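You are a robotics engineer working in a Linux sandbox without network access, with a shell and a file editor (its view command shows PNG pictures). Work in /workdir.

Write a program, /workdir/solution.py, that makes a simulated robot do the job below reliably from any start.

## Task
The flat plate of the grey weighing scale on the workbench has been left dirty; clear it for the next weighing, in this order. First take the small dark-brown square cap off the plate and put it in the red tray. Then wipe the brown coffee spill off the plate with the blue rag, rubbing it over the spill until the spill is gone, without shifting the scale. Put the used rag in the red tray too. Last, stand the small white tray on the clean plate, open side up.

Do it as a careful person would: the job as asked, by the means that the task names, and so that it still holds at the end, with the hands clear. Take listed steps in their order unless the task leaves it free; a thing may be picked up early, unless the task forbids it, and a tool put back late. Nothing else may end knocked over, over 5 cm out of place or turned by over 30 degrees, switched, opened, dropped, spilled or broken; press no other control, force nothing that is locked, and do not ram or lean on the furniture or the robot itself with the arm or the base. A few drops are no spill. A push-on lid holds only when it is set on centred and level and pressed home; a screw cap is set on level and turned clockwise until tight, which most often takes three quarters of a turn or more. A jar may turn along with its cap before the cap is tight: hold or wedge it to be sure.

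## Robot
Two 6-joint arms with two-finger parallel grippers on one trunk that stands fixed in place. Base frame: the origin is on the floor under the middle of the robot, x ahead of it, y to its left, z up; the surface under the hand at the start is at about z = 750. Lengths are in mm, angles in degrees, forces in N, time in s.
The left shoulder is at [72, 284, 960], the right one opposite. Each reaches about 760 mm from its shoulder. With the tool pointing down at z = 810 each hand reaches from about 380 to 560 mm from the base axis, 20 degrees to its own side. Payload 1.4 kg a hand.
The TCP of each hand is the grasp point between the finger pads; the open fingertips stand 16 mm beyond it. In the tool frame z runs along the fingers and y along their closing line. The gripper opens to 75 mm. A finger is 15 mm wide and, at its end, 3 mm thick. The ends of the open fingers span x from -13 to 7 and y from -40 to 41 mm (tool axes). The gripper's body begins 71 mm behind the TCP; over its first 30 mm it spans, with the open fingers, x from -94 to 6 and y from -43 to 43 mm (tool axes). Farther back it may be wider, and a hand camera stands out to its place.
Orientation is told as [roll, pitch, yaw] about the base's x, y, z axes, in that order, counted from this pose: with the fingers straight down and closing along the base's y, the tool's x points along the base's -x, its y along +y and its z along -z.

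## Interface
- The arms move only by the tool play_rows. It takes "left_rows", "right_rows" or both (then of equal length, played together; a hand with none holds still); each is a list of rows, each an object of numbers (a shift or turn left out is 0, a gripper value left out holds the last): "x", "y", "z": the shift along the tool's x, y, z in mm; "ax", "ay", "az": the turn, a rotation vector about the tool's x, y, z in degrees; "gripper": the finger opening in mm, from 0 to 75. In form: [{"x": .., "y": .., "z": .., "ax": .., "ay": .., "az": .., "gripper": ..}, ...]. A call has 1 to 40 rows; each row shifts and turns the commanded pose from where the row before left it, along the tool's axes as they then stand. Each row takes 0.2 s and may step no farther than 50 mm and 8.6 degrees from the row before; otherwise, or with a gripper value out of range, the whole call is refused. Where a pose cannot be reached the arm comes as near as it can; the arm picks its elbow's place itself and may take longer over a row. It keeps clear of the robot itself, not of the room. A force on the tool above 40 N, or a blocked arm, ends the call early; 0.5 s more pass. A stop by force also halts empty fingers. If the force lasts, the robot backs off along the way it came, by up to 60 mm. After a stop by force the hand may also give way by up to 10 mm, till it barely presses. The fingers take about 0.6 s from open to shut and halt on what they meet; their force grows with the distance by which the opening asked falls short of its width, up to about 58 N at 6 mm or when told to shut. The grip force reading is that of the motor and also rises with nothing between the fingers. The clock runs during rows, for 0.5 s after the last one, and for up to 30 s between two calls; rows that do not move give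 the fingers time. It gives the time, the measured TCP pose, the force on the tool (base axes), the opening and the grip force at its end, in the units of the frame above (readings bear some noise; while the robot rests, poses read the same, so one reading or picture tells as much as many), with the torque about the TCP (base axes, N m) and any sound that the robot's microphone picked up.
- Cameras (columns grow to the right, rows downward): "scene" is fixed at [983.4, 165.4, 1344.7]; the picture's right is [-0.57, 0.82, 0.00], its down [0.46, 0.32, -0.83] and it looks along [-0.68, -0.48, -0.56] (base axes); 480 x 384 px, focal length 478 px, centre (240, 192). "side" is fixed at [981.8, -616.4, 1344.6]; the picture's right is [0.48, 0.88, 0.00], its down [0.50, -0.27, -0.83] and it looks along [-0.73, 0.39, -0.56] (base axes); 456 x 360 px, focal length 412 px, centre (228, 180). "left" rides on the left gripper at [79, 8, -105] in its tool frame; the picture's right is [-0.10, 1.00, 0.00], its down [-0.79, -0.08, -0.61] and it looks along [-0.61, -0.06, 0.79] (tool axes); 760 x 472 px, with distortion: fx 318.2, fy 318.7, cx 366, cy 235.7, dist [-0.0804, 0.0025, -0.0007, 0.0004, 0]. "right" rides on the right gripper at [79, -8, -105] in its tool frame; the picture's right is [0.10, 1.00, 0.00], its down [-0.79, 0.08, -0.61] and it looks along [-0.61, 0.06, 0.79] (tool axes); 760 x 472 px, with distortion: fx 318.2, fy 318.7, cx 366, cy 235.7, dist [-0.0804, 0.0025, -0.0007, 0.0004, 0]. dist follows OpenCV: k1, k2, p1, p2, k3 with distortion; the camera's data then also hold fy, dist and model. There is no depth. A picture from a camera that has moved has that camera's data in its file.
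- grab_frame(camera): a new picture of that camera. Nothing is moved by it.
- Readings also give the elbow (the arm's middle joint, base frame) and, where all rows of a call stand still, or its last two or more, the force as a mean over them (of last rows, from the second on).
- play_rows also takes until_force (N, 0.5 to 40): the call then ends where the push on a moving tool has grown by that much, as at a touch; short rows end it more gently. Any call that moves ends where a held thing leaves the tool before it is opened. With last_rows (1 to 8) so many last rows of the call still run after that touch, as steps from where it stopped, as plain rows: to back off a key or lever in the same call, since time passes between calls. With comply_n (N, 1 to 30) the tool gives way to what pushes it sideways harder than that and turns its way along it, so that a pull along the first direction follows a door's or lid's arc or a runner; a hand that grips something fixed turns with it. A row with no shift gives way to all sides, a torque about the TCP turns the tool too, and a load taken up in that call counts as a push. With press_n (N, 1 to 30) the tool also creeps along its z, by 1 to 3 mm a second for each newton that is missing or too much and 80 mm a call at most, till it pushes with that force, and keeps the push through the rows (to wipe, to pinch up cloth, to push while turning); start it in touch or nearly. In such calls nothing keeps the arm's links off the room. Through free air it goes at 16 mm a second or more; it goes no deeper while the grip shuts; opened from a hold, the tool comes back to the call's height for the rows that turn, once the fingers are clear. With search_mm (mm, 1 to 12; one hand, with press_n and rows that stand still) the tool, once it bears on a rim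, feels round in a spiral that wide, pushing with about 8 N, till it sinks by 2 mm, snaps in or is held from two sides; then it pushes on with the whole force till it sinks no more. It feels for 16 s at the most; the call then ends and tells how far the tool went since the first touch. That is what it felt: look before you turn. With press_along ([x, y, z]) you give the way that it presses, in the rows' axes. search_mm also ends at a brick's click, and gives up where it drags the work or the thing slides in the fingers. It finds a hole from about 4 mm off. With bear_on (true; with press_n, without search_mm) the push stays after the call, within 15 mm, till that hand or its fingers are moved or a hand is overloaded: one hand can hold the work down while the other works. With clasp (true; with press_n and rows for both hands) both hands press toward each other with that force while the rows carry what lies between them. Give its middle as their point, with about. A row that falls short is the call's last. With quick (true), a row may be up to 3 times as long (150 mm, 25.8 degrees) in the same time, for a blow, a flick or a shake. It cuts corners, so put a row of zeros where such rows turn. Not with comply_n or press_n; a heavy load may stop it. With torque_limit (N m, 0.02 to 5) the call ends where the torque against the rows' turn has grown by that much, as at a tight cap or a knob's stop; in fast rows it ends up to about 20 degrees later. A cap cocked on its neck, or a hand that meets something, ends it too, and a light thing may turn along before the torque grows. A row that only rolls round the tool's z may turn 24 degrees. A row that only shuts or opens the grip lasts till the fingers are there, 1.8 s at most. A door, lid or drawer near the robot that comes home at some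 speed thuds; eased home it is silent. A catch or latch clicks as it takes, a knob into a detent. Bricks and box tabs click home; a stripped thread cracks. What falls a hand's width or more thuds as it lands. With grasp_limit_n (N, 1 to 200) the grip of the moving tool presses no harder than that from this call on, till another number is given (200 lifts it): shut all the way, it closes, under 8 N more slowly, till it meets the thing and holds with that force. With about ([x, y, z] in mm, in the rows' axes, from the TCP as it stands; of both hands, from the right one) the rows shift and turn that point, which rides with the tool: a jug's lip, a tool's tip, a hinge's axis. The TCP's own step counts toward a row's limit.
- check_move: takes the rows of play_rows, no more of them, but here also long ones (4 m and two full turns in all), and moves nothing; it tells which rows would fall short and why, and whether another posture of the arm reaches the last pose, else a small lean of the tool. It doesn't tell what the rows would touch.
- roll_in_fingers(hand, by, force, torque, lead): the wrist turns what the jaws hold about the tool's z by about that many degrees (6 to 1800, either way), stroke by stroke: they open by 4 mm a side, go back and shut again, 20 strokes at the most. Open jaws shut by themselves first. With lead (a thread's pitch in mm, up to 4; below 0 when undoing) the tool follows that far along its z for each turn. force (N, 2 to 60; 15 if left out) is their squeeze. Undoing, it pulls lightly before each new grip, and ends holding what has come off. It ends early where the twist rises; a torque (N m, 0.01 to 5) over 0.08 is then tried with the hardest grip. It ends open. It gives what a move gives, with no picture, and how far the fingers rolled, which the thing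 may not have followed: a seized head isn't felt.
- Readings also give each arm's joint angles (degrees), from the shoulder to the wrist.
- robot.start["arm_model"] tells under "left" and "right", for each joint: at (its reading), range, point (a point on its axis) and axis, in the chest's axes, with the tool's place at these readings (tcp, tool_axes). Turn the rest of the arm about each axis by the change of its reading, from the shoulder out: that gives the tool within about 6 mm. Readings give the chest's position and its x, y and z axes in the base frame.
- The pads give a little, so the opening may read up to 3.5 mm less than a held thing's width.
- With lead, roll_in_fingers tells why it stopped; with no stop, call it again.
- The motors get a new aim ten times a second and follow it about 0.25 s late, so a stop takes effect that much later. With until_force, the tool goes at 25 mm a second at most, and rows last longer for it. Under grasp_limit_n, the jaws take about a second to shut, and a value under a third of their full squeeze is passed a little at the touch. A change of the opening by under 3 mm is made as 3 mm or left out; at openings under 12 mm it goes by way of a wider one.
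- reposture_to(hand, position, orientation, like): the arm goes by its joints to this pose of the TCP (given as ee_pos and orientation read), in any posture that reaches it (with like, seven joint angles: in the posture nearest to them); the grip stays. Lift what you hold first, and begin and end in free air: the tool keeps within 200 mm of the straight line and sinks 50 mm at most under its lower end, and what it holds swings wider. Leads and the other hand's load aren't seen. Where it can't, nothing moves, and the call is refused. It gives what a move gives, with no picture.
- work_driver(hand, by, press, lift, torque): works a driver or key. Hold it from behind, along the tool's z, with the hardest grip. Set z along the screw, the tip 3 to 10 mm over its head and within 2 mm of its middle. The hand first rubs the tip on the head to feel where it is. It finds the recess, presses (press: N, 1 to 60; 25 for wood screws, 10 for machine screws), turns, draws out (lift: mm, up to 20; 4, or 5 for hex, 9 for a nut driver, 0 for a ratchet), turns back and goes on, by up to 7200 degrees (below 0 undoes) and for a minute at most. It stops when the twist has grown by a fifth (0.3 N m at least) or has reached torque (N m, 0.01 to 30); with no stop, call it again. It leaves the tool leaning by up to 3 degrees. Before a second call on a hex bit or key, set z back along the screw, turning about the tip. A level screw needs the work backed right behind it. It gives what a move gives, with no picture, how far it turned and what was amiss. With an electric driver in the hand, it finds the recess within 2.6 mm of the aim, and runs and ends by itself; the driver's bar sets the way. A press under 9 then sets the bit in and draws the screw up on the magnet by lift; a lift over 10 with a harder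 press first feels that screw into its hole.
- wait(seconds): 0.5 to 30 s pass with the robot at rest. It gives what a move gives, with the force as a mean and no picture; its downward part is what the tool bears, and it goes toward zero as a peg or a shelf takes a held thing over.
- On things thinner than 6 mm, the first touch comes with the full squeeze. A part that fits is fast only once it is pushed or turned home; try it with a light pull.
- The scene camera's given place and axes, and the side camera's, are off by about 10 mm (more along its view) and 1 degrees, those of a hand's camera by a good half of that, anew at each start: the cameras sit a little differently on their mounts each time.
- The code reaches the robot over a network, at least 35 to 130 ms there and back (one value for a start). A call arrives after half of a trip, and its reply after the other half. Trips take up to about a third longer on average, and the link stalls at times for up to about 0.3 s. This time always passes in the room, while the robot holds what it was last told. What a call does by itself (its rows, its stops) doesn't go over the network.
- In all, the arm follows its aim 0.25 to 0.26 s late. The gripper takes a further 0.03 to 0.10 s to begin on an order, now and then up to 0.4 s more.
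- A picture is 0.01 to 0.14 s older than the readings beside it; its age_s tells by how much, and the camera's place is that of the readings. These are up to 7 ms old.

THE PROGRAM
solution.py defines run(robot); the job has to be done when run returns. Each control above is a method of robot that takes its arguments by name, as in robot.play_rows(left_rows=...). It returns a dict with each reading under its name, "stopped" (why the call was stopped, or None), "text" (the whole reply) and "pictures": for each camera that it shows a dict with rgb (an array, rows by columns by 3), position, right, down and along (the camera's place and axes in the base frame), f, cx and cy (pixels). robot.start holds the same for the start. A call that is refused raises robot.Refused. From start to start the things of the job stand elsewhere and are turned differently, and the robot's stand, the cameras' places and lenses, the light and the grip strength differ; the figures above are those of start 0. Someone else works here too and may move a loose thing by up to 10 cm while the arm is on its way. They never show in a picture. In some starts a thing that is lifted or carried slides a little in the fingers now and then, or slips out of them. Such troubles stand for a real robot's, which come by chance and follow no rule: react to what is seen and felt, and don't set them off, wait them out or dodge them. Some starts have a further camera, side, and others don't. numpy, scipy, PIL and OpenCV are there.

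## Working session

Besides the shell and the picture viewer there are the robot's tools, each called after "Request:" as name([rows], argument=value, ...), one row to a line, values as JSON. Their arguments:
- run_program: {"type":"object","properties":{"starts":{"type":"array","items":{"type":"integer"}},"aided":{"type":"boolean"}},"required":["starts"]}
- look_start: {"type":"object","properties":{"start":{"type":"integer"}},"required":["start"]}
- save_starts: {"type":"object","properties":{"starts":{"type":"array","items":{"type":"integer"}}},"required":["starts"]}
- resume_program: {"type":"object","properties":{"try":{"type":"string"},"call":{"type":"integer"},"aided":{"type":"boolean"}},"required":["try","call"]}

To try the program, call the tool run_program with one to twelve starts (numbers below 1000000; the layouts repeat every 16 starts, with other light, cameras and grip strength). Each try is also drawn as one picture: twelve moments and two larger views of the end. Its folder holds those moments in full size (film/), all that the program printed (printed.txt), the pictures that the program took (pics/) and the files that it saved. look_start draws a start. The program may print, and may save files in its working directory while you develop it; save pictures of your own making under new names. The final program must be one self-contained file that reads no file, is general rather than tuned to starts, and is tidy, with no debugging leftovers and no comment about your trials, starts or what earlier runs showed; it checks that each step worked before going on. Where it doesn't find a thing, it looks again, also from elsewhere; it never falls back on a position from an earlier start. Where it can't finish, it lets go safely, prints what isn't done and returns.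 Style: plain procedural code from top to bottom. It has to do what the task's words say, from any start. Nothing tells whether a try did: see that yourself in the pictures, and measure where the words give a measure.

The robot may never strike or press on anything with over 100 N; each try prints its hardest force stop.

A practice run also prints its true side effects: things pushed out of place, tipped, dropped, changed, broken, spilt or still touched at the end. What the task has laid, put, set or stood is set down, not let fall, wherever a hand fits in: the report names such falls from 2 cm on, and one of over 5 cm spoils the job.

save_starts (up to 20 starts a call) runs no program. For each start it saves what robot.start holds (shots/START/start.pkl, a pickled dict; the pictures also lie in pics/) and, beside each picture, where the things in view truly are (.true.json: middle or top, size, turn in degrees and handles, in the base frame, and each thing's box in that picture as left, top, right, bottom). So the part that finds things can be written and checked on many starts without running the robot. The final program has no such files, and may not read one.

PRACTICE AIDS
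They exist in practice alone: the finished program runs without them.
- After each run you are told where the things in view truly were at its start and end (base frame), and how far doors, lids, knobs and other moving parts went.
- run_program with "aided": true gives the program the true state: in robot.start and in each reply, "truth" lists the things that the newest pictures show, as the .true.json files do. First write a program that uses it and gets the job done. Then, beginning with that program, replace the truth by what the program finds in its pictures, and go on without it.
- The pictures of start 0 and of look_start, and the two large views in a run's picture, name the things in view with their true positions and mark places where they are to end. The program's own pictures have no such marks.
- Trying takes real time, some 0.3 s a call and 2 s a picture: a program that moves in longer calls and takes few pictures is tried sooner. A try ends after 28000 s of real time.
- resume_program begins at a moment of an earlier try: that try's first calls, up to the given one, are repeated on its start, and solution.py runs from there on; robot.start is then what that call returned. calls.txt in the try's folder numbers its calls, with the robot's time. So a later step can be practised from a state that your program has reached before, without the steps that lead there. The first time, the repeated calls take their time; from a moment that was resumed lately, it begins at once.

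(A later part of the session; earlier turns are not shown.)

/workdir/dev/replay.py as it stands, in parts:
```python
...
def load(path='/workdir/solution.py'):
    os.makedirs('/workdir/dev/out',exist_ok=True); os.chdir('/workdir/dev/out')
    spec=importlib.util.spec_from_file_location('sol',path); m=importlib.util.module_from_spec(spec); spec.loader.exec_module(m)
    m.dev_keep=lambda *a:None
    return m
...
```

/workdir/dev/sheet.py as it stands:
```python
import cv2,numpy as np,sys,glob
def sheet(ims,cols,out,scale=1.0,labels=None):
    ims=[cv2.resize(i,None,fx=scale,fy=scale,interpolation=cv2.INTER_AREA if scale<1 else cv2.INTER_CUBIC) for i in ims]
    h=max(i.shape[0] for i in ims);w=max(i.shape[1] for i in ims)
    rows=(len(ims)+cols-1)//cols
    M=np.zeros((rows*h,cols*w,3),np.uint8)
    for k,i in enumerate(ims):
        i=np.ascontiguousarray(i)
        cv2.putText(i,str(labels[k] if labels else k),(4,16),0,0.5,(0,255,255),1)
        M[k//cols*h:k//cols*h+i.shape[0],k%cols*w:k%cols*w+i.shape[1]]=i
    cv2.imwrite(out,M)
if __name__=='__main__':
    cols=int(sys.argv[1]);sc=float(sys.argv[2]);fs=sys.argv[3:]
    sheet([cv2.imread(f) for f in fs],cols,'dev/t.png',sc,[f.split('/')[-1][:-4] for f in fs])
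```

View /workdir/dev/t.png

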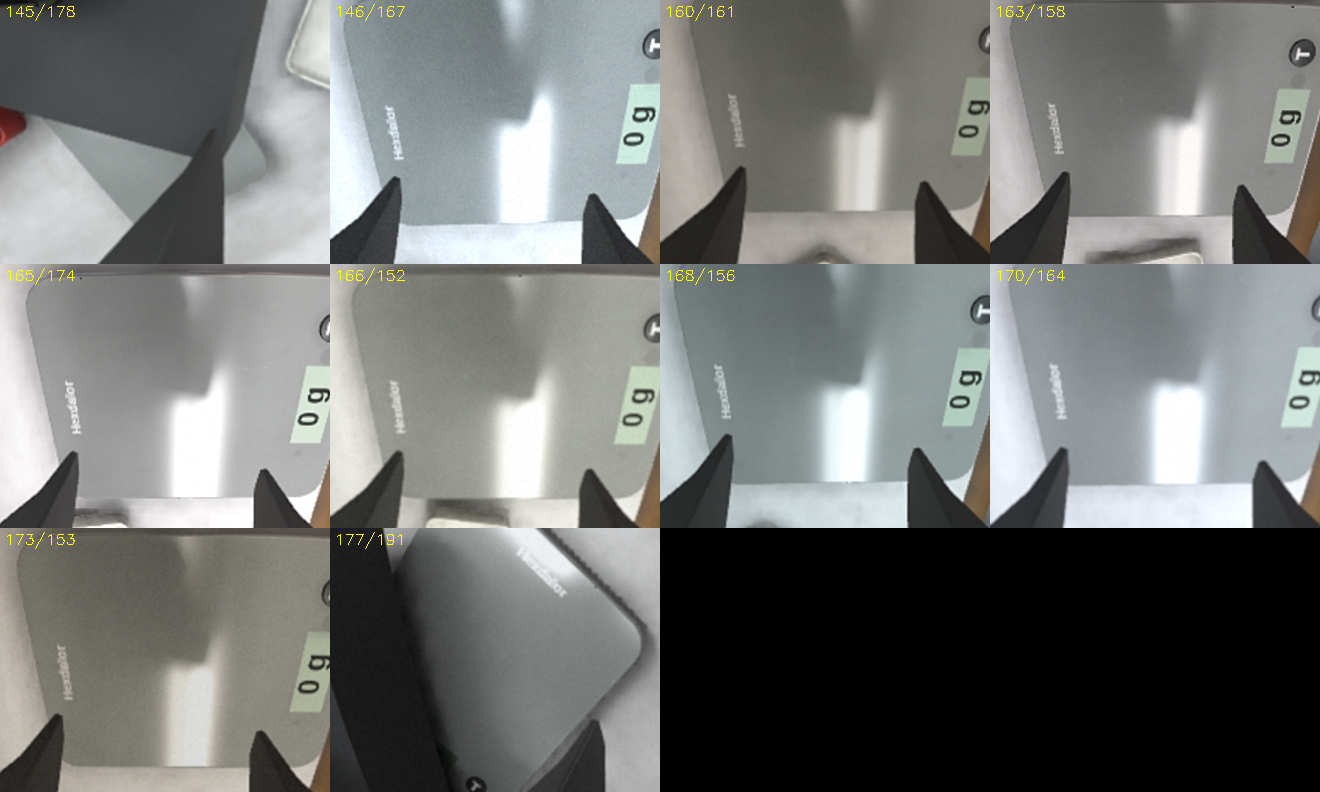

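View /workdir/dev/t2.png

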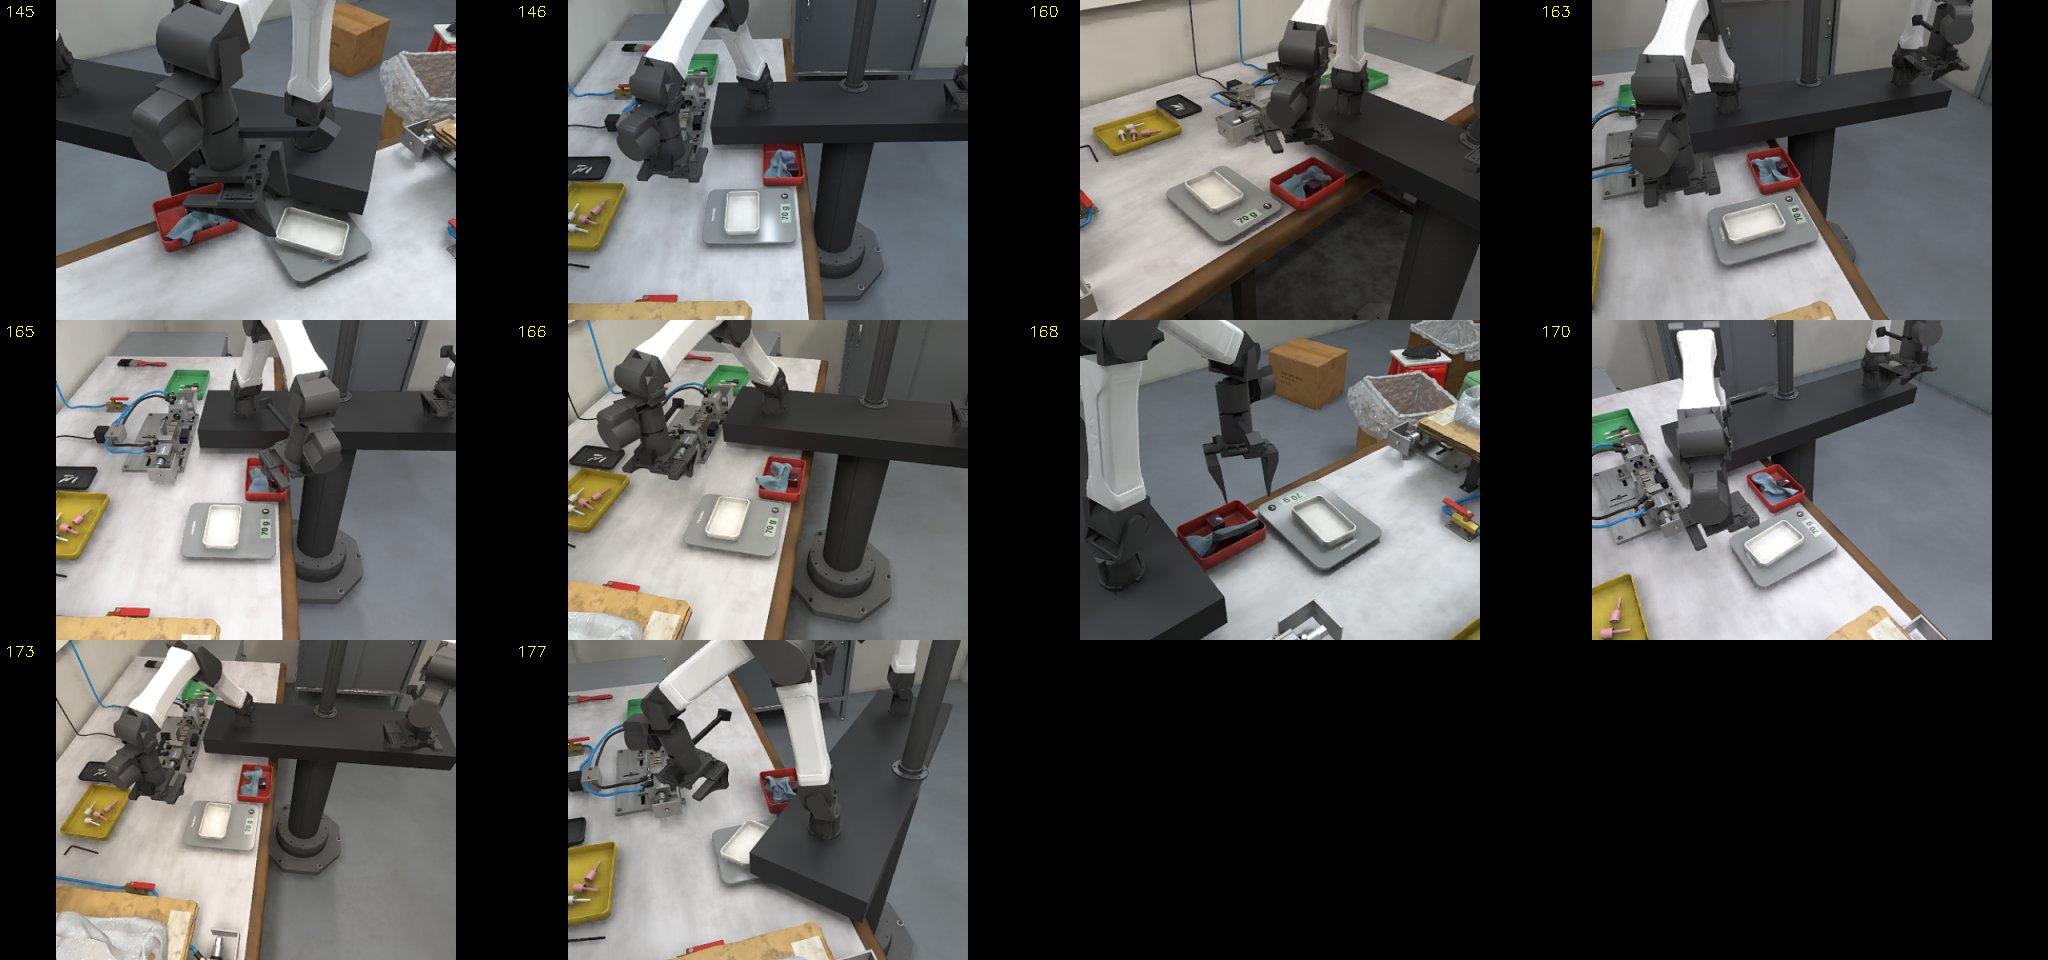

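```bash
cd /workdir && cat runs/037_start146/printed.txt; ls runs/037_start146/film; ls runs/037_start146/pics | grep png | tail -20 | tr '\n' ' '; sed -n 160,190p runs/037_start146/calls.txt | tr '\n' ';'
python3 - <<'EOF'
import sys,cv2,glob,json
sys.path.insert(0,'dev')
from sheet import sheet
fs=['runs/037_start145/film/10_250s.png','runs/037_start145/pics/172_left.png']+sorted(glob.glob('runs/037_start146/pics/*_right.png'))[-14:-4]
for f in fs[2:]: print(f,json.load(open(f[:-4]+'.json'))['position'])
sheet([cv2.imread(f) for f in fs],3,'dev/t.png',0.7,[f[14:17]+'/'+f.split('/')[-1][:-4] for f in fs])
EOF
```

```text
Setback while trying to stand the white tray on the plate: stopped in row 4 (right hand): the held thing left the tool; the commanded pose is now the measured one
Done: cap and rag are in the red tray, and the white tray stands on the clean plate.
00_0s.png
01_17s.png
02_33s.png
03_56s.png
04_74s.png
05_92s.png
06_111s.png
07_138s.png
08_167s.png
09_210s.png
10_246s.png
11_282s.png
144_right.png 149_right.png 161_right.png 162_right.png 167_right.png 168_right.png 171_right.png 172_right.png 174_right.png 179_right.png 188_right.png 192_right.png 207_right.png 209_right.png 214_right.png 221_right.png 224_right.png 232_right.png 239_right.png 254_right.png 160 220.8 s play_rows;161 221.6 s play_rows;162 221.7 s grab_frame;163 223.4 s play_rows;164 224.1 s play_rows;165 224.9 s play_rows;166 225.7 s play_rows;167 226.5 s play_rows;168 227.9 s play_rows;169 229.8 s play_rows;170 230.8 s play_rows;171 231.9 s play_rows;172 232.7 s play_rows;173 233.8 s play_rows;174 235.0 s play_rows;175 235.8 s play_rows;176 235.9 s grab_frame;177 237.8 s play_rows;178 237.8 s grab_frame;179 239.2 s check_move;180 240.2 s play_rows;181 241.2 s play_rows;182 242.0 s play_rows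;183 242.0 s grab_frame;184 244.1 s play_rows;185 244.8 s play_rows;186 245.6 s play_rows;187 246.4 s play_rows;188 247.2 s play_rows;189 247.3 s grab_frame;190 249.1 s play_rows;runs/037_start146/pics/171_right.png [330.8, -323.9, 1003.1]
runs/037_start146/pics/172_right.png [330.8, -323.9, 1003.1]
runs/037_start146/pics/174_right.png [332.0, -323.0, 1002.9]
runs/037_start146/pics/179_right.png [496.4, -517.1, 879.5]
runs/037_start146/pics/188_right.png [503.4, -499.6, 844.6]
runs/037_start146/pics/192_right.png [516.2, -485.8, 822.7]
runs/037_start146/pics/207_right.png [490.6, -514.0, 923.1]
runs/037_start146/pics/209_right.png [490.4, -514.1, 925.2]
runs/037_start146/pics/214_right.png [482.0, -499.8, 904.3]
runs/037_start146/pics/221_right.png [492.4, -490.4, 869.3]
```

View /workdir/dev/t.png

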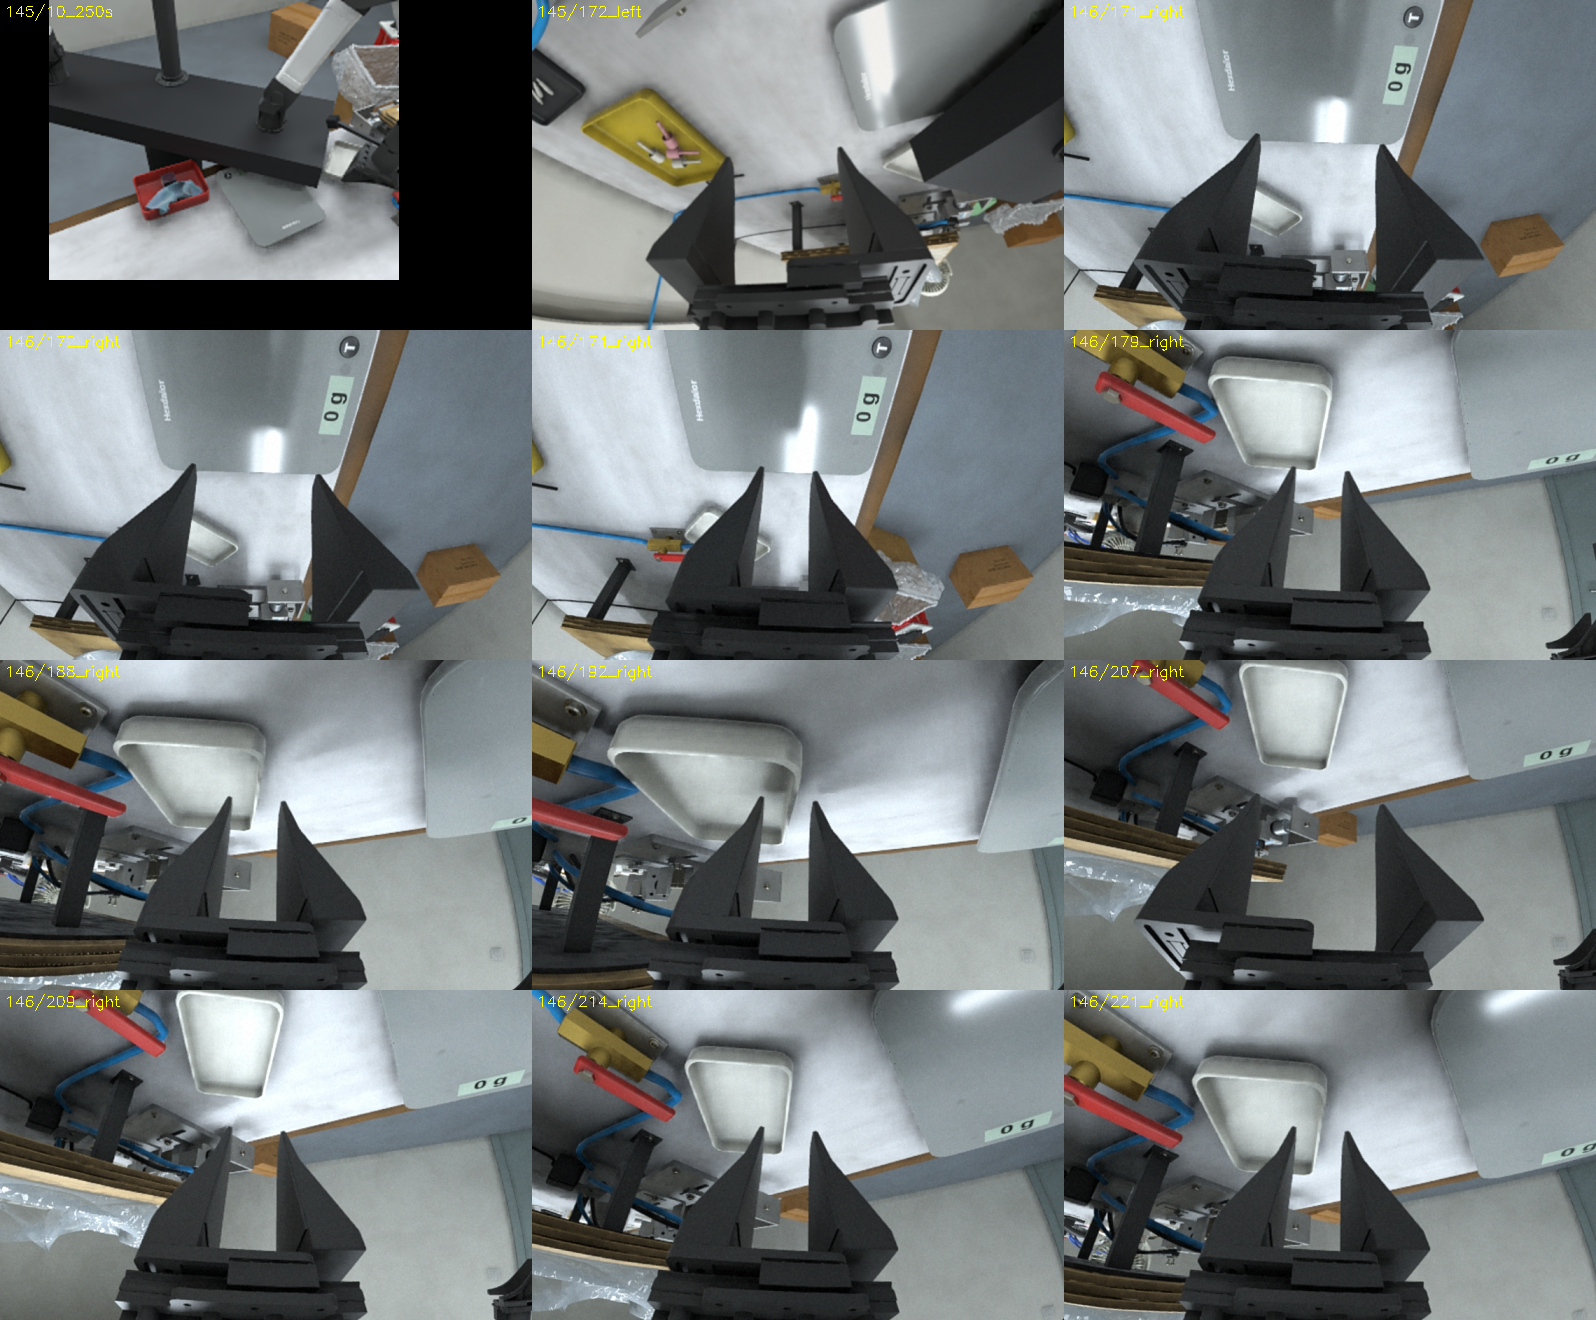

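Request:
run_program(starts=[180,183,185,187,188,190,191,193,194,209], aided=false)

```text
start 180: the program ran to its end; ended at 300 s after 215 calls; force stops 0; side effects: none; picture: runs/038_start180/film.png
truly, at the start (base frame, mm): square bottle cap middle [394.0, -319.0, 781.0], turned 60.0 degrees; reject tray middle [253.0, -241.0, 767.0], turned 178.0 degrees; cleaning rag middle [258.0, -388.0, 751.0], its own corners [[337.0, -306.0, 751.0], [180.0, -309.0, 751.0], [181.0, -466.0, 753.0], [338.0, -463.0, 751.0]], 100% lying open; weighing tray middle [623.0, -237.0, 760.0], turned 129.0 degrees; kitchen scale pan top [450.0, -338.0, 768.0], turned -180.0 degrees; kitchen scale tare button middle [395.0, -234.0, 769.0], slid to -0.0 (shut 0.0, open 2.0); staking pin middle [139.0, -535.0, 796.0], slid to -0.0 (shut 0.0, open 6.0); kitchen scale middle [450.0, -320.0, 759.0], turned -180.0 degrees; right press trigger middle [73.0, -498.0, 785.0], slid to -0.0 (shut 0.0, open 3.0)
truly, at the end (base frame, mm): square bottle cap middle [254.0, -216.0, 767.0], turned 176.0 degrees; reject tray middle [253.0, -241.0, 767.0], turned 178.0 degrees; cleaning rag middle [253.0, -249.0, 768.0], its own corners [[184.0, -214.0, 774.0], [218.0, -291.0, 758.0], [323.0, -258.0, 767.0], [314.0, -236.0, 759.0]], 30% lying open; weighing tray middle [452.0, -337.0, 778.0], turned -180.0 degrees; kitchen scale pan top [450.0, -338.0, 768.0], turned -180.0 degrees; kitchen scale tare button middle [395.0, -234.0, 769.0], slid to -0.0 (shut 0.0, open 2.0); kitchen scale middle [450.0, -320.0, 759.0], turned -180.0 degrees; middle press air lever middle [682.0, -486.0, 794.0], turned to 0.0 degrees (shut 90.0, open 0.0)
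truly, parts that move: kitchen scale tare button slides from 0 (shut) to 2 (open) mm: -0 at the start, -0 to -0 on the way, -0 at the end; staking pin slides from 0 (shut) to 6 (open) mm: -0 at the start, -0 to -0 on the way, -0 at the end; right press trigger slides from 0 (shut) to 3 (open) mm: -0 at the start, -0 to -0 on the way, -0 at the end; middle press air lever turns from 90 (shut) to 0 (open) degrees: 0 at the start, 0 to 0 on the way, 0 at the end; middle press trigger slides from 0 (shut) to 3 (open) mm: -0 at the start, -0 to -0 on the way, -0 at the end
Setback while trying to stand the white tray on the plate: the white tray has gone
Done: cap and rag are in the red tray, and the white tray stands on the clean plate.

start 183: the program ran to its end; ended at 251 s after 180 calls; force stops 0; side effects: none; picture: runs/038_start183/film.png
truly, at the start (base frame, mm): square bottle cap middle [400.0, -303.0, 781.0], turned 180.0 degrees; reject tray middle [270.0, -235.0, 767.0], turned -180.0 degrees; cleaning rag middle [258.0, -388.0, 751.0], its own corners [[337.0, -306.0, 751.0], [180.0, -309.0, 751.0], [181.0, -466.0, 753.0], [338.0, -463.0, 751.0]], 100% lying open; weighing tray middle [678.0, -381.0, 760.0], turned -158.0 degrees; kitchen scale pan top [450.0, -338.0, 768.0], turned -180.0 degrees; kitchen scale tare button middle [395.0, -234.0, 769.0], slid to -0.0 (shut 0.0, open 2.0); kitchen scale middle [450.0, -320.0, 759.0], turned -180.0 degrees; staking pin middle [139.0, -535.0, 796.0], slid to -0.0 (shut 0.0, open 6.0); right press trigger middle [73.0, -498.0, 785.0], slid to -0.0 (shut 0.0, open 3.0)
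truly, at the end (base frame, mm): square bottle cap middle [268.0, -207.0, 767.0], turned -88.0 degrees; reject tray middle [270.0, -235.0, 767.0], turned 180.0 degrees; cleaning rag middle [273.0, -245.0, 765.0], its own corners [[342.0, -217.0, 789.0], [253.0, -215.0, 756.0], [212.0, -286.0, 757.0], [323.0, -262.0, 755.0]], 40% lying open; weighing tray middle [448.0, -338.0, 778.0], turned -179.0 degrees; kitchen scale pan top [450.0, -338.0, 768.0], turned -180.0 degrees; kitchen scale tare button middle [395.0, -234.0, 769.0], slid to -0.0 (shut 0.0, open 2.0); kitchen scale middle [450.0, -320.0, 759.0], turned -180.0 degrees; right press trigger middle [73.0, -498.0, 785.0], slid to -0.0 (shut 0.0, open 3.0); staking pin middle [6.0, -535.0, 796.0], slid to -0.0 (shut 0.0, open 6.0); wand stem middle [414.0, -697.0, 763.0], turned -115.0 degrees; middle press air lever middle [682.0, -486.0, 794.0], turned to 0.0 degrees (shut 90.0, open 0.0); wand stem middle [462.0, -710.0, 763.0], turned 157.0 degrees; parts tray middle [440.0, -730.0, 762.0], turned 177.0 degrees
truly, parts that move: kitchen scale tare button slides from 0 (shut) to 2 (open) mm: -0 at the start, -0 to -0 on the way, -0 at the end; staking pin slides from 0 (shut) to 6 (open) mm: -0 at the start, -0 to -0 on the way, -0 at the end; right press trigger slides from 0 (shut) to 3 (open) mm: -0 at the start, -0 to -0 on the way, -0 at the end; middle press air lever turns from 90 (shut) to 0 (open) degrees: 0 at the start, 0 to 0 on the way, 0 at the end; middle press trigger slides from 0 (shut) to 3 (open) mm: -0 at the start, -0 to -0 on the way, -0 at the end
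Done: cap and rag are in the red tray, and the white tray stands on the clean plate.

start 185: the program ran to its end; ended at 255 s after 191 calls; force stops 0; side effects: none; picture: runs/038_start185/film.png
truly, at the start (base frame, mm): square bottle cap middle [395.0, -302.0, 781.0], turned -150.0 degrees; reject tray middle [270.0, -235.0, 767.0], turned 180.0 degrees; cleaning rag middle [257.0, -388.0, 751.0], its own corners [[337.0, -306.0, 751.0], [180.0, -309.0, 751.0], [180.0, -466.0, 753.0], [338.0, -463.0, 751.0]], 100% lying open; weighing tray middle [652.0, -303.0, 760.0], turned -109.0 degrees; kitchen scale pan top [450.0, -338.0, 768.0], turned 180.0 degrees; kitchen scale tare button middle [395.0, -234.0, 769.0], slid to -0.0 (shut 0.0, open 2.0); kitchen scale middle [450.0, -320.0, 759.0], turned 180.0 degrees; right press trigger middle [73.0, -498.0, 785.0], slid to -0.0 (shut 0.0, open 3.0); wand stem middle [414.0, -698.0, 763.0], turned -115.0 degrees; middle press air lever middle [682.0, -487.0, 794.0], turned to 0.0 degrees (shut 90.0, open 0.0); wand stem middle [462.0, -710.0, 763.0], turned 157.0 degrees; parts tray middle [440.0, -730.0, 762.0], turned 177.0 degrees
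truly, at the end (base frame, mm): square bottle cap middle [264.0, -208.0, 767.0], turned -87.0 degrees; reject tray middle [270.0, -235.0, 767.0], turned 180.0 degrees; cleaning rag middle [269.0, -242.0, 766.0], its own corners [[341.0, -245.0, 777.0], [219.0, -255.0, 756.0], [227.0, -244.0, 757.0], [315.0, -286.0, 755.0]], 32% lying open; weighing tray middle [452.0, -346.0, 778.0], turned 180.0 degrees; kitchen scale pan top [450.0, -338.0, 768.0], turned 180.0 degrees; kitchen scale middle [450.0, -320.0, 759.0], turned 180.0 degrees; kitchen scale tare button middle [395.0, -234.0, 769.0], slid to -0.0 (shut 0.0, open 2.0); wand stem middle [414.0, -698.0, 763.0], turned -115.0 degrees; wand stem middle [462.0, -710.0, 763.0], turned 157.0 degrees; parts tray middle [440.0, -730.0, 762.0], turned 177.0 degrees; right press trigger middle [73.0, -498.0, 785.0], slid to -0.0 (shut 0.0, open 3.0); wand stem middle [486.0, -726.0, 763.0], turned 164.0 degrees; middle press air lever middle [682.0, -487.0, 794.0], turned to 0.0 degrees (shut 90.0, open 0.0); wand stem middle [432.0, -760.0, 763.0], turned -96.0 degrees; flocked tip middle [272.0, -780.0, 757.0], turned 71.0 degrees; hex key middle [590.0, -720.0, 752.0], turned -100.0 degrees
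truly, parts that move: kitchen scale tare button slides from 0 (shut) to 2 (open) mm: -0 at the start, -0 to -0 on the way, -0 at the end; right press trigger slides from 0 (shut) to 3 (open) mm: -0 at the start, -0 to -0 on the way, -0 at the end; middle press air lever turns from 90 (shut) to 0 (open) degrees: 0 at the start, 0 to 0 on the way, 0 at the end; staking pin slides from 0 (shut) to 6 (open) mm: -0 at the start, -0 to -0 on the way, -0 at the end
Setback while trying to stand the white tray on the plate: stopped in row 4 (right hand): the held thing left the tool; the commanded pose is now the measured one
Done: cap and rag are in the red tray, and the white tray stands on the clean plate.

start 187: the program ran to its end; ended at 245 s after 175 calls; force stops 0; side effects: none; picture: runs/038_start187/film.png
truly, at the start (base frame, mm): square bottle cap middle [388.0, -317.0, 781.0], turned 87.0 degrees; reject tray middle [270.0, -235.0, 767.0], turned -180.0 degrees; cleaning rag middle [258.0, -388.0, 751.0], its own corners [[337.0, -306.0, 751.0], [180.0, -309.0, 751.0], [181.0, -466.0, 753.0], [338.0, -463.0, 751.0]], 100% lying open; weighing tray middle [623.0, -266.0, 760.0], turned -63.0 degrees; kitchen scale pan top [450.0, -338.0, 768.0], turned -180.0 degrees; kitchen scale tare button middle [395.0, -234.0, 769.0], slid to -0.0 (shut 0.0, open 2.0); kitchen scale middle [450.0, -320.0, 759.0], turned -180.0 degrees; staking pin middle [139.0, -535.0, 796.0], slid to -0.0 (shut 0.0, open 6.0); right press trigger middle [73.0, -498.0, 785.0], slid to -0.0 (shut 0.0, open 3.0)
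truly, at the end (base frame, mm): square bottle cap middle [271.0, -213.0, 767.0], turned -180.0 degrees; reject tray middle [270.0, -235.0, 767.0], turned -180.0 degrees; cleaning rag middle [270.0, -249.0, 767.0], its own corners [[341.0, -250.0, 777.0], [213.0, -247.0, 755.0], [206.0, -281.0, 777.0], [331.0, -251.0, 755.0]], 33% lying open; weighing tray middle [454.0, -337.0, 778.0], turned -86.0 degrees; kitchen scale pan top [450.0, -338.0, 768.0], turned -180.0 degrees; kitchen scale middle [450.0, -320.0, 759.0], turned -180.0 degrees; kitchen scale tare button middle [395.0, -234.0, 769.0], slid to -0.0 (shut 0.0, open 2.0); staking pin middle [139.0, -535.0, 796.0], slid to -0.0 (shut 0.0, open 6.0); wand stem middle [414.0, -697.0, 763.0], turned -115.0 degrees; wand stem middle [462.0, -710.0, 763.0], turned 157.0 degrees; parts tray middle [440.0, -730.0, 762.0], turned 177.0 degrees; middle press air lever middle [682.0, -486.0, 794.0], turned to 0.0 degrees (shut 90.0, open 0.0); wand stem middle [487.0, -726.0, 763.0], turned 164.0 degrees; wand stem middle [433.0, -760.0, 763.0], turned -96.0 degrees; flocked tip middle [272.0, -780.0, 757.0], turned 71.0 degrees; flocked tip middle [269.0, -796.0, 757.0], turned 43.0 degrees
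truly, parts that move: kitchen scale tare button slides from 0 (shut) to 2 (open) mm: -0 at the start, -0 to -0 on the way, -0 at the end; staking pin slides from 0 (shut) to 6 (open) mm: -0 at the start, -0 to -0 on the way, -0 at the end; right press trigger slides from 0 (shut) to 3 (open) mm: -0 at the start, -0 to -0 on the way, -0 at the end; middle press air lever turns from 90 (shut) to 0 (open) degrees: 0 at the start, 0 to 0 on the way, 0 at the end; middle press trigger slides from 0 (shut) to 3 (open) mm: -0 at the start, -0 to -0 on the way, -0 at the end
Done: cap and rag are in the red tray, and the white tray stands on the clean plate.

start 188: the program ran to its end; ended at 229 s after 164 calls; force stops 0; side effects: none; picture: runs/038_start188/film.png
truly, at the start (base frame, mm): square bottle cap middle [388.0, -297.0, 781.0], turned 20.0 degrees; reject tray middle [270.0, -235.0, 767.0], turned -180.0 degrees; cleaning rag middle [258.0, -388.0, 751.0], its own corners [[337.0, -306.0, 751.0], [180.0, -309.0, 751.0], [181.0, -466.0, 753.0], [338.0, -463.0, 751.0]], 100% lying open; weighing tray middle [640.0, -360.0, 760.0], turned -6.0 degrees; kitchen scale pan top [450.0, -338.0, 768.0], turned -180.0 degrees; kitchen scale tare button middle [395.0, -234.0, 769.0], slid to -0.0 (shut 0.0, open 2.0); kitchen scale middle [450.0, -320.0, 759.0], turned -180.0 degrees; staking pin middle [139.0, -535.0, 796.0], slid to -0.0 (shut 0.0, open 6.0); right press trigger middle [73.0, -498.0, 785.0], slid to -0.0 (shut 0.0, open 3.0)
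truly, at the end (base frame, mm): square bottle cap middle [271.0, -210.0, 767.0], turned 91.0 degrees; reject tray middle [270.0, -235.0, 767.0], turned 180.0 degrees; cleaning rag middle [268.0, -244.0, 767.0], its own corners [[337.0, -206.0, 755.0], [211.0, -218.0, 758.0], [207.0, -245.0, 755.0], [329.0, -290.0, 788.0]], 38% lying open; weighing tray middle [457.0, -337.0, 778.0], turned 1.0 degrees; kitchen scale pan top [450.0, -338.0, 768.0], turned -180.0 degrees; kitchen scale middle [450.0, -320.0, 759.0], turned -180.0 degrees; wand stem middle [414.0, -697.0, 763.0], turned -115.0 degrees; kitchen scale tare button middle [395.0, -234.0, 769.0], slid to -0.0 (shut 0.0, open 2.0); middle press air lever middle [682.0, -486.0, 794.0], turned to 0.0 degrees (shut 90.0, open 0.0); wand stem middle [462.0, -710.0, 763.0], turned 157.0 degrees; parts tray middle [440.0, -730.0, 762.0], turned 177.0 degrees; wand stem middle [487.0, -726.0, 763.0], turned 164.0 degrees; wand stem middle [433.0, -760.0, 763.0], turned -96.0 degrees; hex key middle [590.0, -720.0, 752.0], turned -100.0 degrees; right press trigger middle [73.0, -498.0, 785.0], slid to -0.0 (shut 0.0, open 3.0); tip tray middle [265.0, -800.0, 757.0], turned -90.0 degrees
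truly, parts that move: kitchen scale tare button slides from 0 (shut) to 2 (open) mm: -0 at the start, -0 to -0 on the way, -0 at the end; staking pin slides from 0 (shut) to 6 (open) mm: -0 at the start, -0 to -0 on the way, -0 at the end; right press trigger slides from 0 (shut) to 3 (open) mm: -0 at the start, -0 to -0 on the way, -0 at the end; middle press air lever turns from 90 (shut) to 0 (open) degrees: 0 at the start, 0 to 0 on the way, 0 at the end; middle press trigger slides from 0 (shut) to 3 (open) mm: -0 at the start, -0 to -0 on the way, -0 at the end
Done: cap and rag are in the red tray, and the white tray stands on the clean plate.

start 190: the program ran to its end; ended at 240 s after 171 calls; force stops 0; side effects: none; picture: runs/038_start190/film.png
truly, at the start (base frame, mm): square bottle cap middle [400.0, -283.0, 781.0], turned -39.0 degrees; reject tray middle [270.0, -235.0, 767.0], turned -180.0 degrees; cleaning rag middle [258.0, -388.0, 751.0], its own corners [[337.0, -306.0, 751.0], [180.0, -309.0, 751.0], [181.0, -466.0, 753.0], [338.0, -463.0, 751.0]], 100% lying open; weighing tray middle [619.0, -220.0, 760.0], turned 58.0 degrees; kitchen scale pan top [450.0, -338.0, 768.0], turned -180.0 degrees; right press trigger middle [73.0, -498.0, 785.0], slid to -0.0 (shut 0.0, open 3.0); kitchen scale middle [450.0, -320.0, 759.0], turned -180.0 degrees; kitchen scale tare button middle [395.0, -234.0, 769.0], slid to -0.0 (shut 0.0, open 2.0); wand stem middle [414.0, -697.0, 763.0], turned -115.0 degrees; wand stem middle [462.0, -710.0, 763.0], turned 157.0 degrees; parts tray middle [440.0, -730.0, 762.0], turned 177.0 degrees; flocked tip middle [272.0, -780.0, 757.0], turned 71.0 degrees; wand stem middle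 [487.0, -726.0, 763.0], turned 164.0 degrees; wand stem middle [433.0, -760.0, 763.0], turned -96.0 degrees; flocked tip middle [269.0, -796.0, 757.0], turned 43.0 degrees; tip tray middle [265.0, -800.0, 757.0], turned -90.0 degrees
truly, at the end (base frame, mm): square bottle cap middle [273.0, -214.0, 767.0], turned 91.0 degrees; reject tray middle [270.0, -235.0, 767.0], turned 180.0 degrees; cleaning rag middle [270.0, -249.0, 766.0], its own corners [[341.0, -212.0, 764.0], [215.0, -215.0, 758.0], [211.0, -281.0, 755.0], [334.0, -268.0, 755.0]], 40% lying open; weighing tray middle [454.0, -340.0, 778.0], turned 0.0 degrees; kitchen scale pan top [450.0, -338.0, 768.0], turned -180.0 degrees; kitchen scale middle [450.0, -320.0, 759.0], turned -180.0 degrees; kitchen scale tare button middle [395.0, -234.0, 769.0], slid to -0.0 (shut 0.0, open 2.0); wand stem middle [414.0, -697.0, 763.0], turned -115.0 degrees; middle press air lever middle [682.0, -486.0, 794.0], turned to 0.0 degrees (shut 90.0, open 0.0); wand stem middle [462.0, -710.0, 763.0], turned 157.0 degrees; parts tray middle [440.0, -730.0, 762.0], turned 177.0 degrees; wand stem middle [487.0, -726.0, 763.0], turned 164.0 degrees; wand stem middle [433.0, -760.0, 763.0], turned -96.0 degrees; hex key middle [590.0, -720.0, 752.0], turned -100.0 degrees; right press trigger middle [73.0, -498.0, 785.0], slid to -0.0 (shut 0.0, open 3.0); flocked tip middle [272.0, -780.0, 757.0], turned 71.0 degrees
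truly, parts that move: right press trigger slides from 0 (shut) to 3 (open) mm: -0 at the start, -0 to -0 on the way, -0 at the end; kitchen scale tare button slides from 0 (shut) to 2 (open) mm: -0 at the start, -0 to -0 on the way, -0 at the end; staking pin slides from 0 (shut) to 6 (open) mm: -0 at the start, -0 to -0 on the way, -0 at the end; middle press air lever turns from 90 (shut) to 0 (open) degrees: 0 at the start, 0 to 0 on the way, 0 at the end; middle press trigger slides from 0 (shut) to 3 (open) mm: -0 at the start, -0 to -0 on the way, -0 at the end
Done: cap and rag are in the red tray, and the white tray stands on the clean plate.

start 191: the program ran to its end; ended at 285 s after 218 calls; force stops 0; side effects: none; picture: runs/038_start191/film.png
truly, at the start (base frame, mm): square bottle cap middle [387.0, -297.0, 781.0], turned 114.0 degrees; reject tray middle [270.0, -235.0, 767.0], turned -180.0 degrees; cleaning rag middle [258.0, -388.0, 751.0], its own corners [[337.0, -306.0, 751.0], [180.0, -309.0, 751.0], [181.0, -466.0, 753.0], [338.0, -463.0, 751.0]], 100% lying open; weighing tray middle [698.0, -220.0, 760.0], turned -158.0 degrees; kitchen scale pan top [450.0, -338.0, 768.0], turned -180.0 degrees; kitchen scale tare button middle [395.0, -234.0, 769.0], slid to -0.0 (shut 0.0, open 2.0); staking pin middle [139.0, -535.0, 796.0], slid to -0.0 (shut 0.0, open 6.0); kitchen scale middle [450.0, -320.0, 759.0], turned -180.0 degrees; right press trigger middle [73.0, -498.0, 785.0], slid to -0.0 (shut 0.0, open 3.0)
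truly, at the end (base frame, mm): square bottle cap middle [274.0, -214.0, 767.0], turned 179.0 degrees; reject tray middle [270.0, -235.0, 767.0], turned -180.0 degrees; cleaning rag middle [264.0, -249.0, 768.0], its own corners [[335.0, -205.0, 755.0], [202.0, -229.0, 755.0], [218.0, -277.0, 755.0], [309.0, -286.0, 755.0]], 34% lying open; weighing tray middle [451.0, -340.0, 778.0], turned -179.0 degrees; kitchen scale pan top [450.0, -338.0, 768.0], turned -180.0 degrees; kitchen scale tare button middle [395.0, -234.0, 769.0], slid to -0.0 (shut 0.0, open 2.0); kitchen scale middle [450.0, -320.0, 759.0], turned -180.0 degrees; staking pin middle [139.0, -535.0, 796.0], slid to -0.0 (shut 0.0, open 6.0); right press trigger middle [73.0, -498.0, 785.0], slid to -0.0 (shut 0.0, open 3.0); staking pin middle [6.0, -535.0, 796.0], slid to -0.0 (shut 0.0, open 6.0); wand stem middle [414.0, -697.0, 763.0], turned -115.0 degrees; middle press air lever middle [682.0, -486.0, 794.0], turned to 0.0 degrees (shut 90.0, open 0.0); wand stem middle [462.0, -710.0, 763.0], turned 157.0 degrees; parts tray middle [440.0, -730.0, 762.0], turned 177.0 degrees
truly, parts that move: kitchen scale tare button slides from 0 (shut) to 2 (open) mm: -0 at the start, -0 to -0 on the way, -0 at the end; staking pin slides from 0 (shut) to 6 (open) mm: -0 at the start, -0 to -0 on the way, -0 at the end; right press trigger slides from 0 (shut) to 3 (open) mm: -0 at the start, -0 to -0 on the way, -0 at the end; middle press air lever turns from 90 (shut) to 0 (open) degrees: 0 at the start, 0 to 0 on the way, 0 at the end; middle press trigger slides from 0 (shut) to 3 (open) mm: -0 at the start, -0 to -0 on the way, -0 at the end
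Setback while trying to wipe the plate and put the rag in the red tray: the rag is not in the fingers
Done: cap and rag are in the red tray, and the white tray stands on the clean plate.

start 193: the program ran to its end; ended at 316 s after 218 calls; force stops 0; side effects: none; picture: runs/038_start193/film.png
truly, at the start (base frame, mm): square bottle cap middle [205.0, 300.0, 781.0], turned 61.0 degrees; reject tray middle [247.0, 124.0, 767.0], turned -48.0 degrees; cleaning rag middle [375.0, 245.0, 751.0], its own corners [[261.0, 242.0, 751.0], [374.0, 134.0, 751.0], [485.0, 245.0, 753.0], [371.0, 354.0, 751.0]], 100% lying open; weighing tray middle [55.0, 501.0, 760.0], turned -7.0 degrees; kitchen scale pan top [204.0, 345.0, 768.0], turned -45.0 degrees; kitchen scale middle [191.0, 332.0, 759.0], turned -45.0 degrees; kitchen scale tare button middle [169.0, 233.0, 769.0], slid to -0.0 (shut 0.0, open 2.0); right press trigger middle [583.0, 192.0, 785.0], slid to -0.0 (shut 0.0, open 3.0); middle press air lever middle [145.0, 614.0, 794.0], turned to 0.0 degrees (shut 90.0, open 0.0); staking pin middle [657.0, 170.0, 796.0], slid to -0.0 (shut 0.0, open 6.0)
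truly, at the end (base frame, mm): square bottle cap middle [228.0, 106.0, 767.0], turned 132.0 degrees; reject tray middle [247.0, 124.0, 767.0], turned -49.0 degrees; cleaning rag middle [258.0, 133.0, 768.0], its own corners [[215.0, 191.0, 755.0], [299.0, 81.0, 755.0], [293.0, 149.0, 755.0], [245.0, 171.0, 755.0]], 31% lying open; weighing tray middle [216.0, 345.0, 778.0], turned -90.0 degrees; kitchen scale pan top [204.0, 345.0, 768.0], turned -45.0 degrees; kitchen scale middle [191.0, 332.0, 759.0], turned -45.0 degrees; kitchen scale tare button middle [169.0, 233.0, 769.0], slid to -0.0 (shut 0.0, open 2.0); staking pin middle [563.0, 265.0, 796.0], slid to -0.0 (shut 0.0, open 6.0); right press trigger middle [583.0, 192.0, 785.0], slid to -0.0 (shut 0.0, open 3.0); wand stem middle [483.0, 574.0, 763.0], turned 20.0 degrees; staking pin middle [657.0, 170.0, 796.0], slid to -0.0 (shut 0.0, open 6.0); wand stem middle [458.0, 616.0, 763.0], turned -68.0 degrees; parts tray middle [488.0, 615.0, 762.0], turned -48.0 degrees; middle press air lever middle [145.0, 614.0, 794.0], turned to 0.0 degrees (shut 90.0, open 0.0); wand stem middle [452.0, 645.0, 763.0], turned -61.0 degrees; wand stem middle [514.0, 631.0, 763.0], turned 39.0 degrees
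truly, parts that move: kitchen scale tare button slides from 0 (shut) to 2 (open) mm: -0 at the start, -0 to -0 on the way, -0 at the end; right press trigger slides from 0 (shut) to 3 (open) mm: -0 at the start, -0 to -0 on the way, -0 at the end; middle press air lever turns from 90 (shut) to 0 (open) degrees: 0 at the start, 0 to 0 on the way, 0 at the end; staking pin slides from 0 (shut) to 6 (open) mm: -0 at the start, -0 to -0 on the way, -0 at the end; middle press trigger slides from 0 (shut) to 3 (open) mm: -0 at the start, -0 to -0 on the way, -0 at the end
Done: cap and rag are in the red tray, and the white tray stands on the clean plate.

start 194: the program ran to its end; ended at 268 s after 193 calls; force stops 0; side effects: none; picture: runs/038_start194/film.png
truly, at the start (base frame, mm): square bottle cap middle [365.0, -314.0, 781.0], turned -4.0 degrees; reject tray middle [220.0, -235.0, 767.0], turned -180.0 degrees; cleaning rag middle [208.0, -388.0, 751.0], its own corners [[287.0, -306.0, 751.0], [130.0, -309.0, 751.0], [131.0, -466.0, 753.0], [288.0, -463.0, 751.0]], 100% lying open; weighing tray middle [620.0, -405.0, 760.0], turned 49.0 degrees; kitchen scale pan top [400.0, -338.0, 768.0], turned -180.0 degrees; kitchen scale tare button middle [345.0, -234.0, 769.0], slid to -0.0 (shut 0.0, open 2.0); kitchen scale middle [400.0, -320.0, 759.0], turned -180.0 degrees; right press trigger middle [23.0, -498.0, 785.0], slid to -0.0 (shut 0.0, open 3.0)
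truly, at the end (base frame, mm): square bottle cap middle [245.0, -214.0, 767.0], turned 90.0 degrees; reject tray middle [220.0, -235.0, 767.0], turned 180.0 degrees; cleaning rag middle [225.0, -245.0, 766.0], its own corners [[291.0, -219.0, 773.0], [201.0, -201.0, 755.0], [181.0, -279.0, 757.0], [273.0, -286.0, 756.0]], 32% lying open; weighing tray middle [400.0, -338.0, 778.0], turned 0.0 degrees; kitchen scale pan top [400.0, -338.0, 768.0], turned -180.0 degrees; kitchen scale middle [400.0, -320.0, 759.0], turned -180.0 degrees; kitchen scale tare button middle [345.0, -234.0, 769.0], slid to -0.0 (shut 0.0, open 2.0); wand stem middle [364.0, -697.0, 763.0], turned -115.0 degrees; middle press air lever middle [632.0, -487.0, 794.0], turned to -0.0 degrees (shut 90.0, open 0.0); wand stem middle [412.0, -710.0, 763.0], turned 157.0 degrees; parts tray middle [390.0, -730.0, 762.0], turned 177.0 degrees; wand stem middle [437.0, -726.0, 763.0], turned 164.0 degrees; wand stem middle [383.0, -760.0, 763.0], turned -96.0 degrees; hex key middle [540.0, -720.0, 752.0], turned -100.0 degrees; right press trigger middle [23.0, -498.0, 785.0], slid to -0.0 (shut 0.0, open 3.0); flocked tip middle [222.0, -780.0, 757.0], turned 71.0 degrees
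truly, parts that move: kitchen scale tare button slides from 0 (shut) to 2 (open) mm: -0 at the start, -0 to -0 on the way, -0 at the end; right press trigger slides from 0 (shut) to 3 (open) mm: -0 at the start, -0 to -0 on the way, -0 at the end; middle press air lever turns from 90 (shut) to 0 (open) degrees: 0 at the start, 0 to 0 on the way, -0 at the end; staking pin slides from 0 (shut) to 6 (open) mm: -0 at the start, -0 to -0 on the way, -0 at the end
Done: cap and rag are in the red tray, and the white tray stands on the clean plate.

start 209: the program ran to its end; ended at 300 s after 210 calls; force stops 0; side effects: none; picture: runs/038_start209/film.png
truly, at the start (base frame, mm): square bottle cap middle [205.0, 300.0, 781.0], turned 61.0 degrees; reject tray middle [247.0, 124.0, 767.0], turned -48.0 degrees; cleaning rag middle [375.0, 245.0, 751.0], its own corners [[261.0, 242.0, 751.0], [374.0, 134.0, 751.0], [485.0, 245.0, 753.0], [371.0, 354.0, 751.0]], 100% lying open; weighing tray middle [55.0, 501.0, 760.0], turned -7.0 degrees; kitchen scale pan top [204.0, 345.0, 768.0], turned -45.0 degrees; kitchen scale middle [191.0, 332.0, 759.0], turned -45.0 degrees; kitchen scale tare button middle [169.0, 233.0, 769.0], slid to -0.0 (shut 0.0, open 2.0); right press trigger middle [583.0, 192.0, 785.0], slid to -0.0 (shut 0.0, open 3.0); middle press air lever middle [145.0, 614.0, 794.0], turned to 0.0 degrees (shut 90.0, open 0.0); wand stem middle [483.0, 574.0, 763.0], turned 20.0 degrees; wand stem middle [458.0, 616.0, 763.0], turned -68.0 degrees
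truly, at the end (base frame, mm): square bottle cap middle [223.0, 105.0, 767.0], turned 131.0 degrees; reject tray middle [247.0, 124.0, 767.0], turned -48.0 degrees; cleaning rag middle [253.0, 129.0, 765.0], its own corners [[192.0, 171.0, 755.0], [285.0, 84.0, 758.0], [316.0, 114.0, 760.0], [265.0, 180.0, 755.0]], 34% lying open; weighing tray middle [217.0, 343.0, 778.0], turned -91.0 degrees; kitchen scale pan top [204.0, 345.0, 768.0], turned -45.0 degrees; kitchen scale middle [191.0, 332.0, 759.0], turned -45.0 degrees; kitchen scale tare button middle [169.0, 233.0, 769.0], slid to -0.0 (shut 0.0, open 2.0); staking pin middle [563.0, 265.0, 796.0], slid to -0.0 (shut 0.0, open 6.0); right press trigger middle [583.0, 192.0, 785.0], slid to -0.0 (shut 0.0, open 3.0); wand stem middle [483.0, 574.0, 763.0], turned 20.0 degrees; staking pin middle [657.0, 170.0, 796.0], slid to -0.0 (shut 0.0, open 6.0); wand stem middle [458.0, 616.0, 763.0], turned -68.0 degrees; parts tray middle [488.0, 615.0, 762.0], turned -48.0 degrees; middle press air lever middle [145.0, 614.0, 794.0], turned to 0.0 degrees (shut 90.0, open 0.0); wand stem middle [452.0, 645.0, 763.0], turned -61.0 degrees; wand stem middle [514.0, 631.0, 763.0], turned 39.0 degrees
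truly, parts that move: kitchen scale tare button slides from 0 (shut) to 2 (open) mm: -0 at the start, -0 to -0 on the way, -0 at the end; right press trigger slides from 0 (shut) to 3 (open) mm: -0 at the start, -0 to -0 on the way, -0 at the end; middle press air lever turns from 90 (shut) to 0 (open) degrees: 0 at the start, 0 to 0 on the way, 0 at the end; staking pin slides from 0 (shut) to 6 (open) mm: -0 at the start, -0 to -0 on the way, -0 at the end; middle press trigger slides from 0 (shut) to 3 (open) mm: -0 at the start, -0 to -0 on the way, -0 at the end
Done: cap and rag are in the red tray, and the white tray stands on the clean plate.
```

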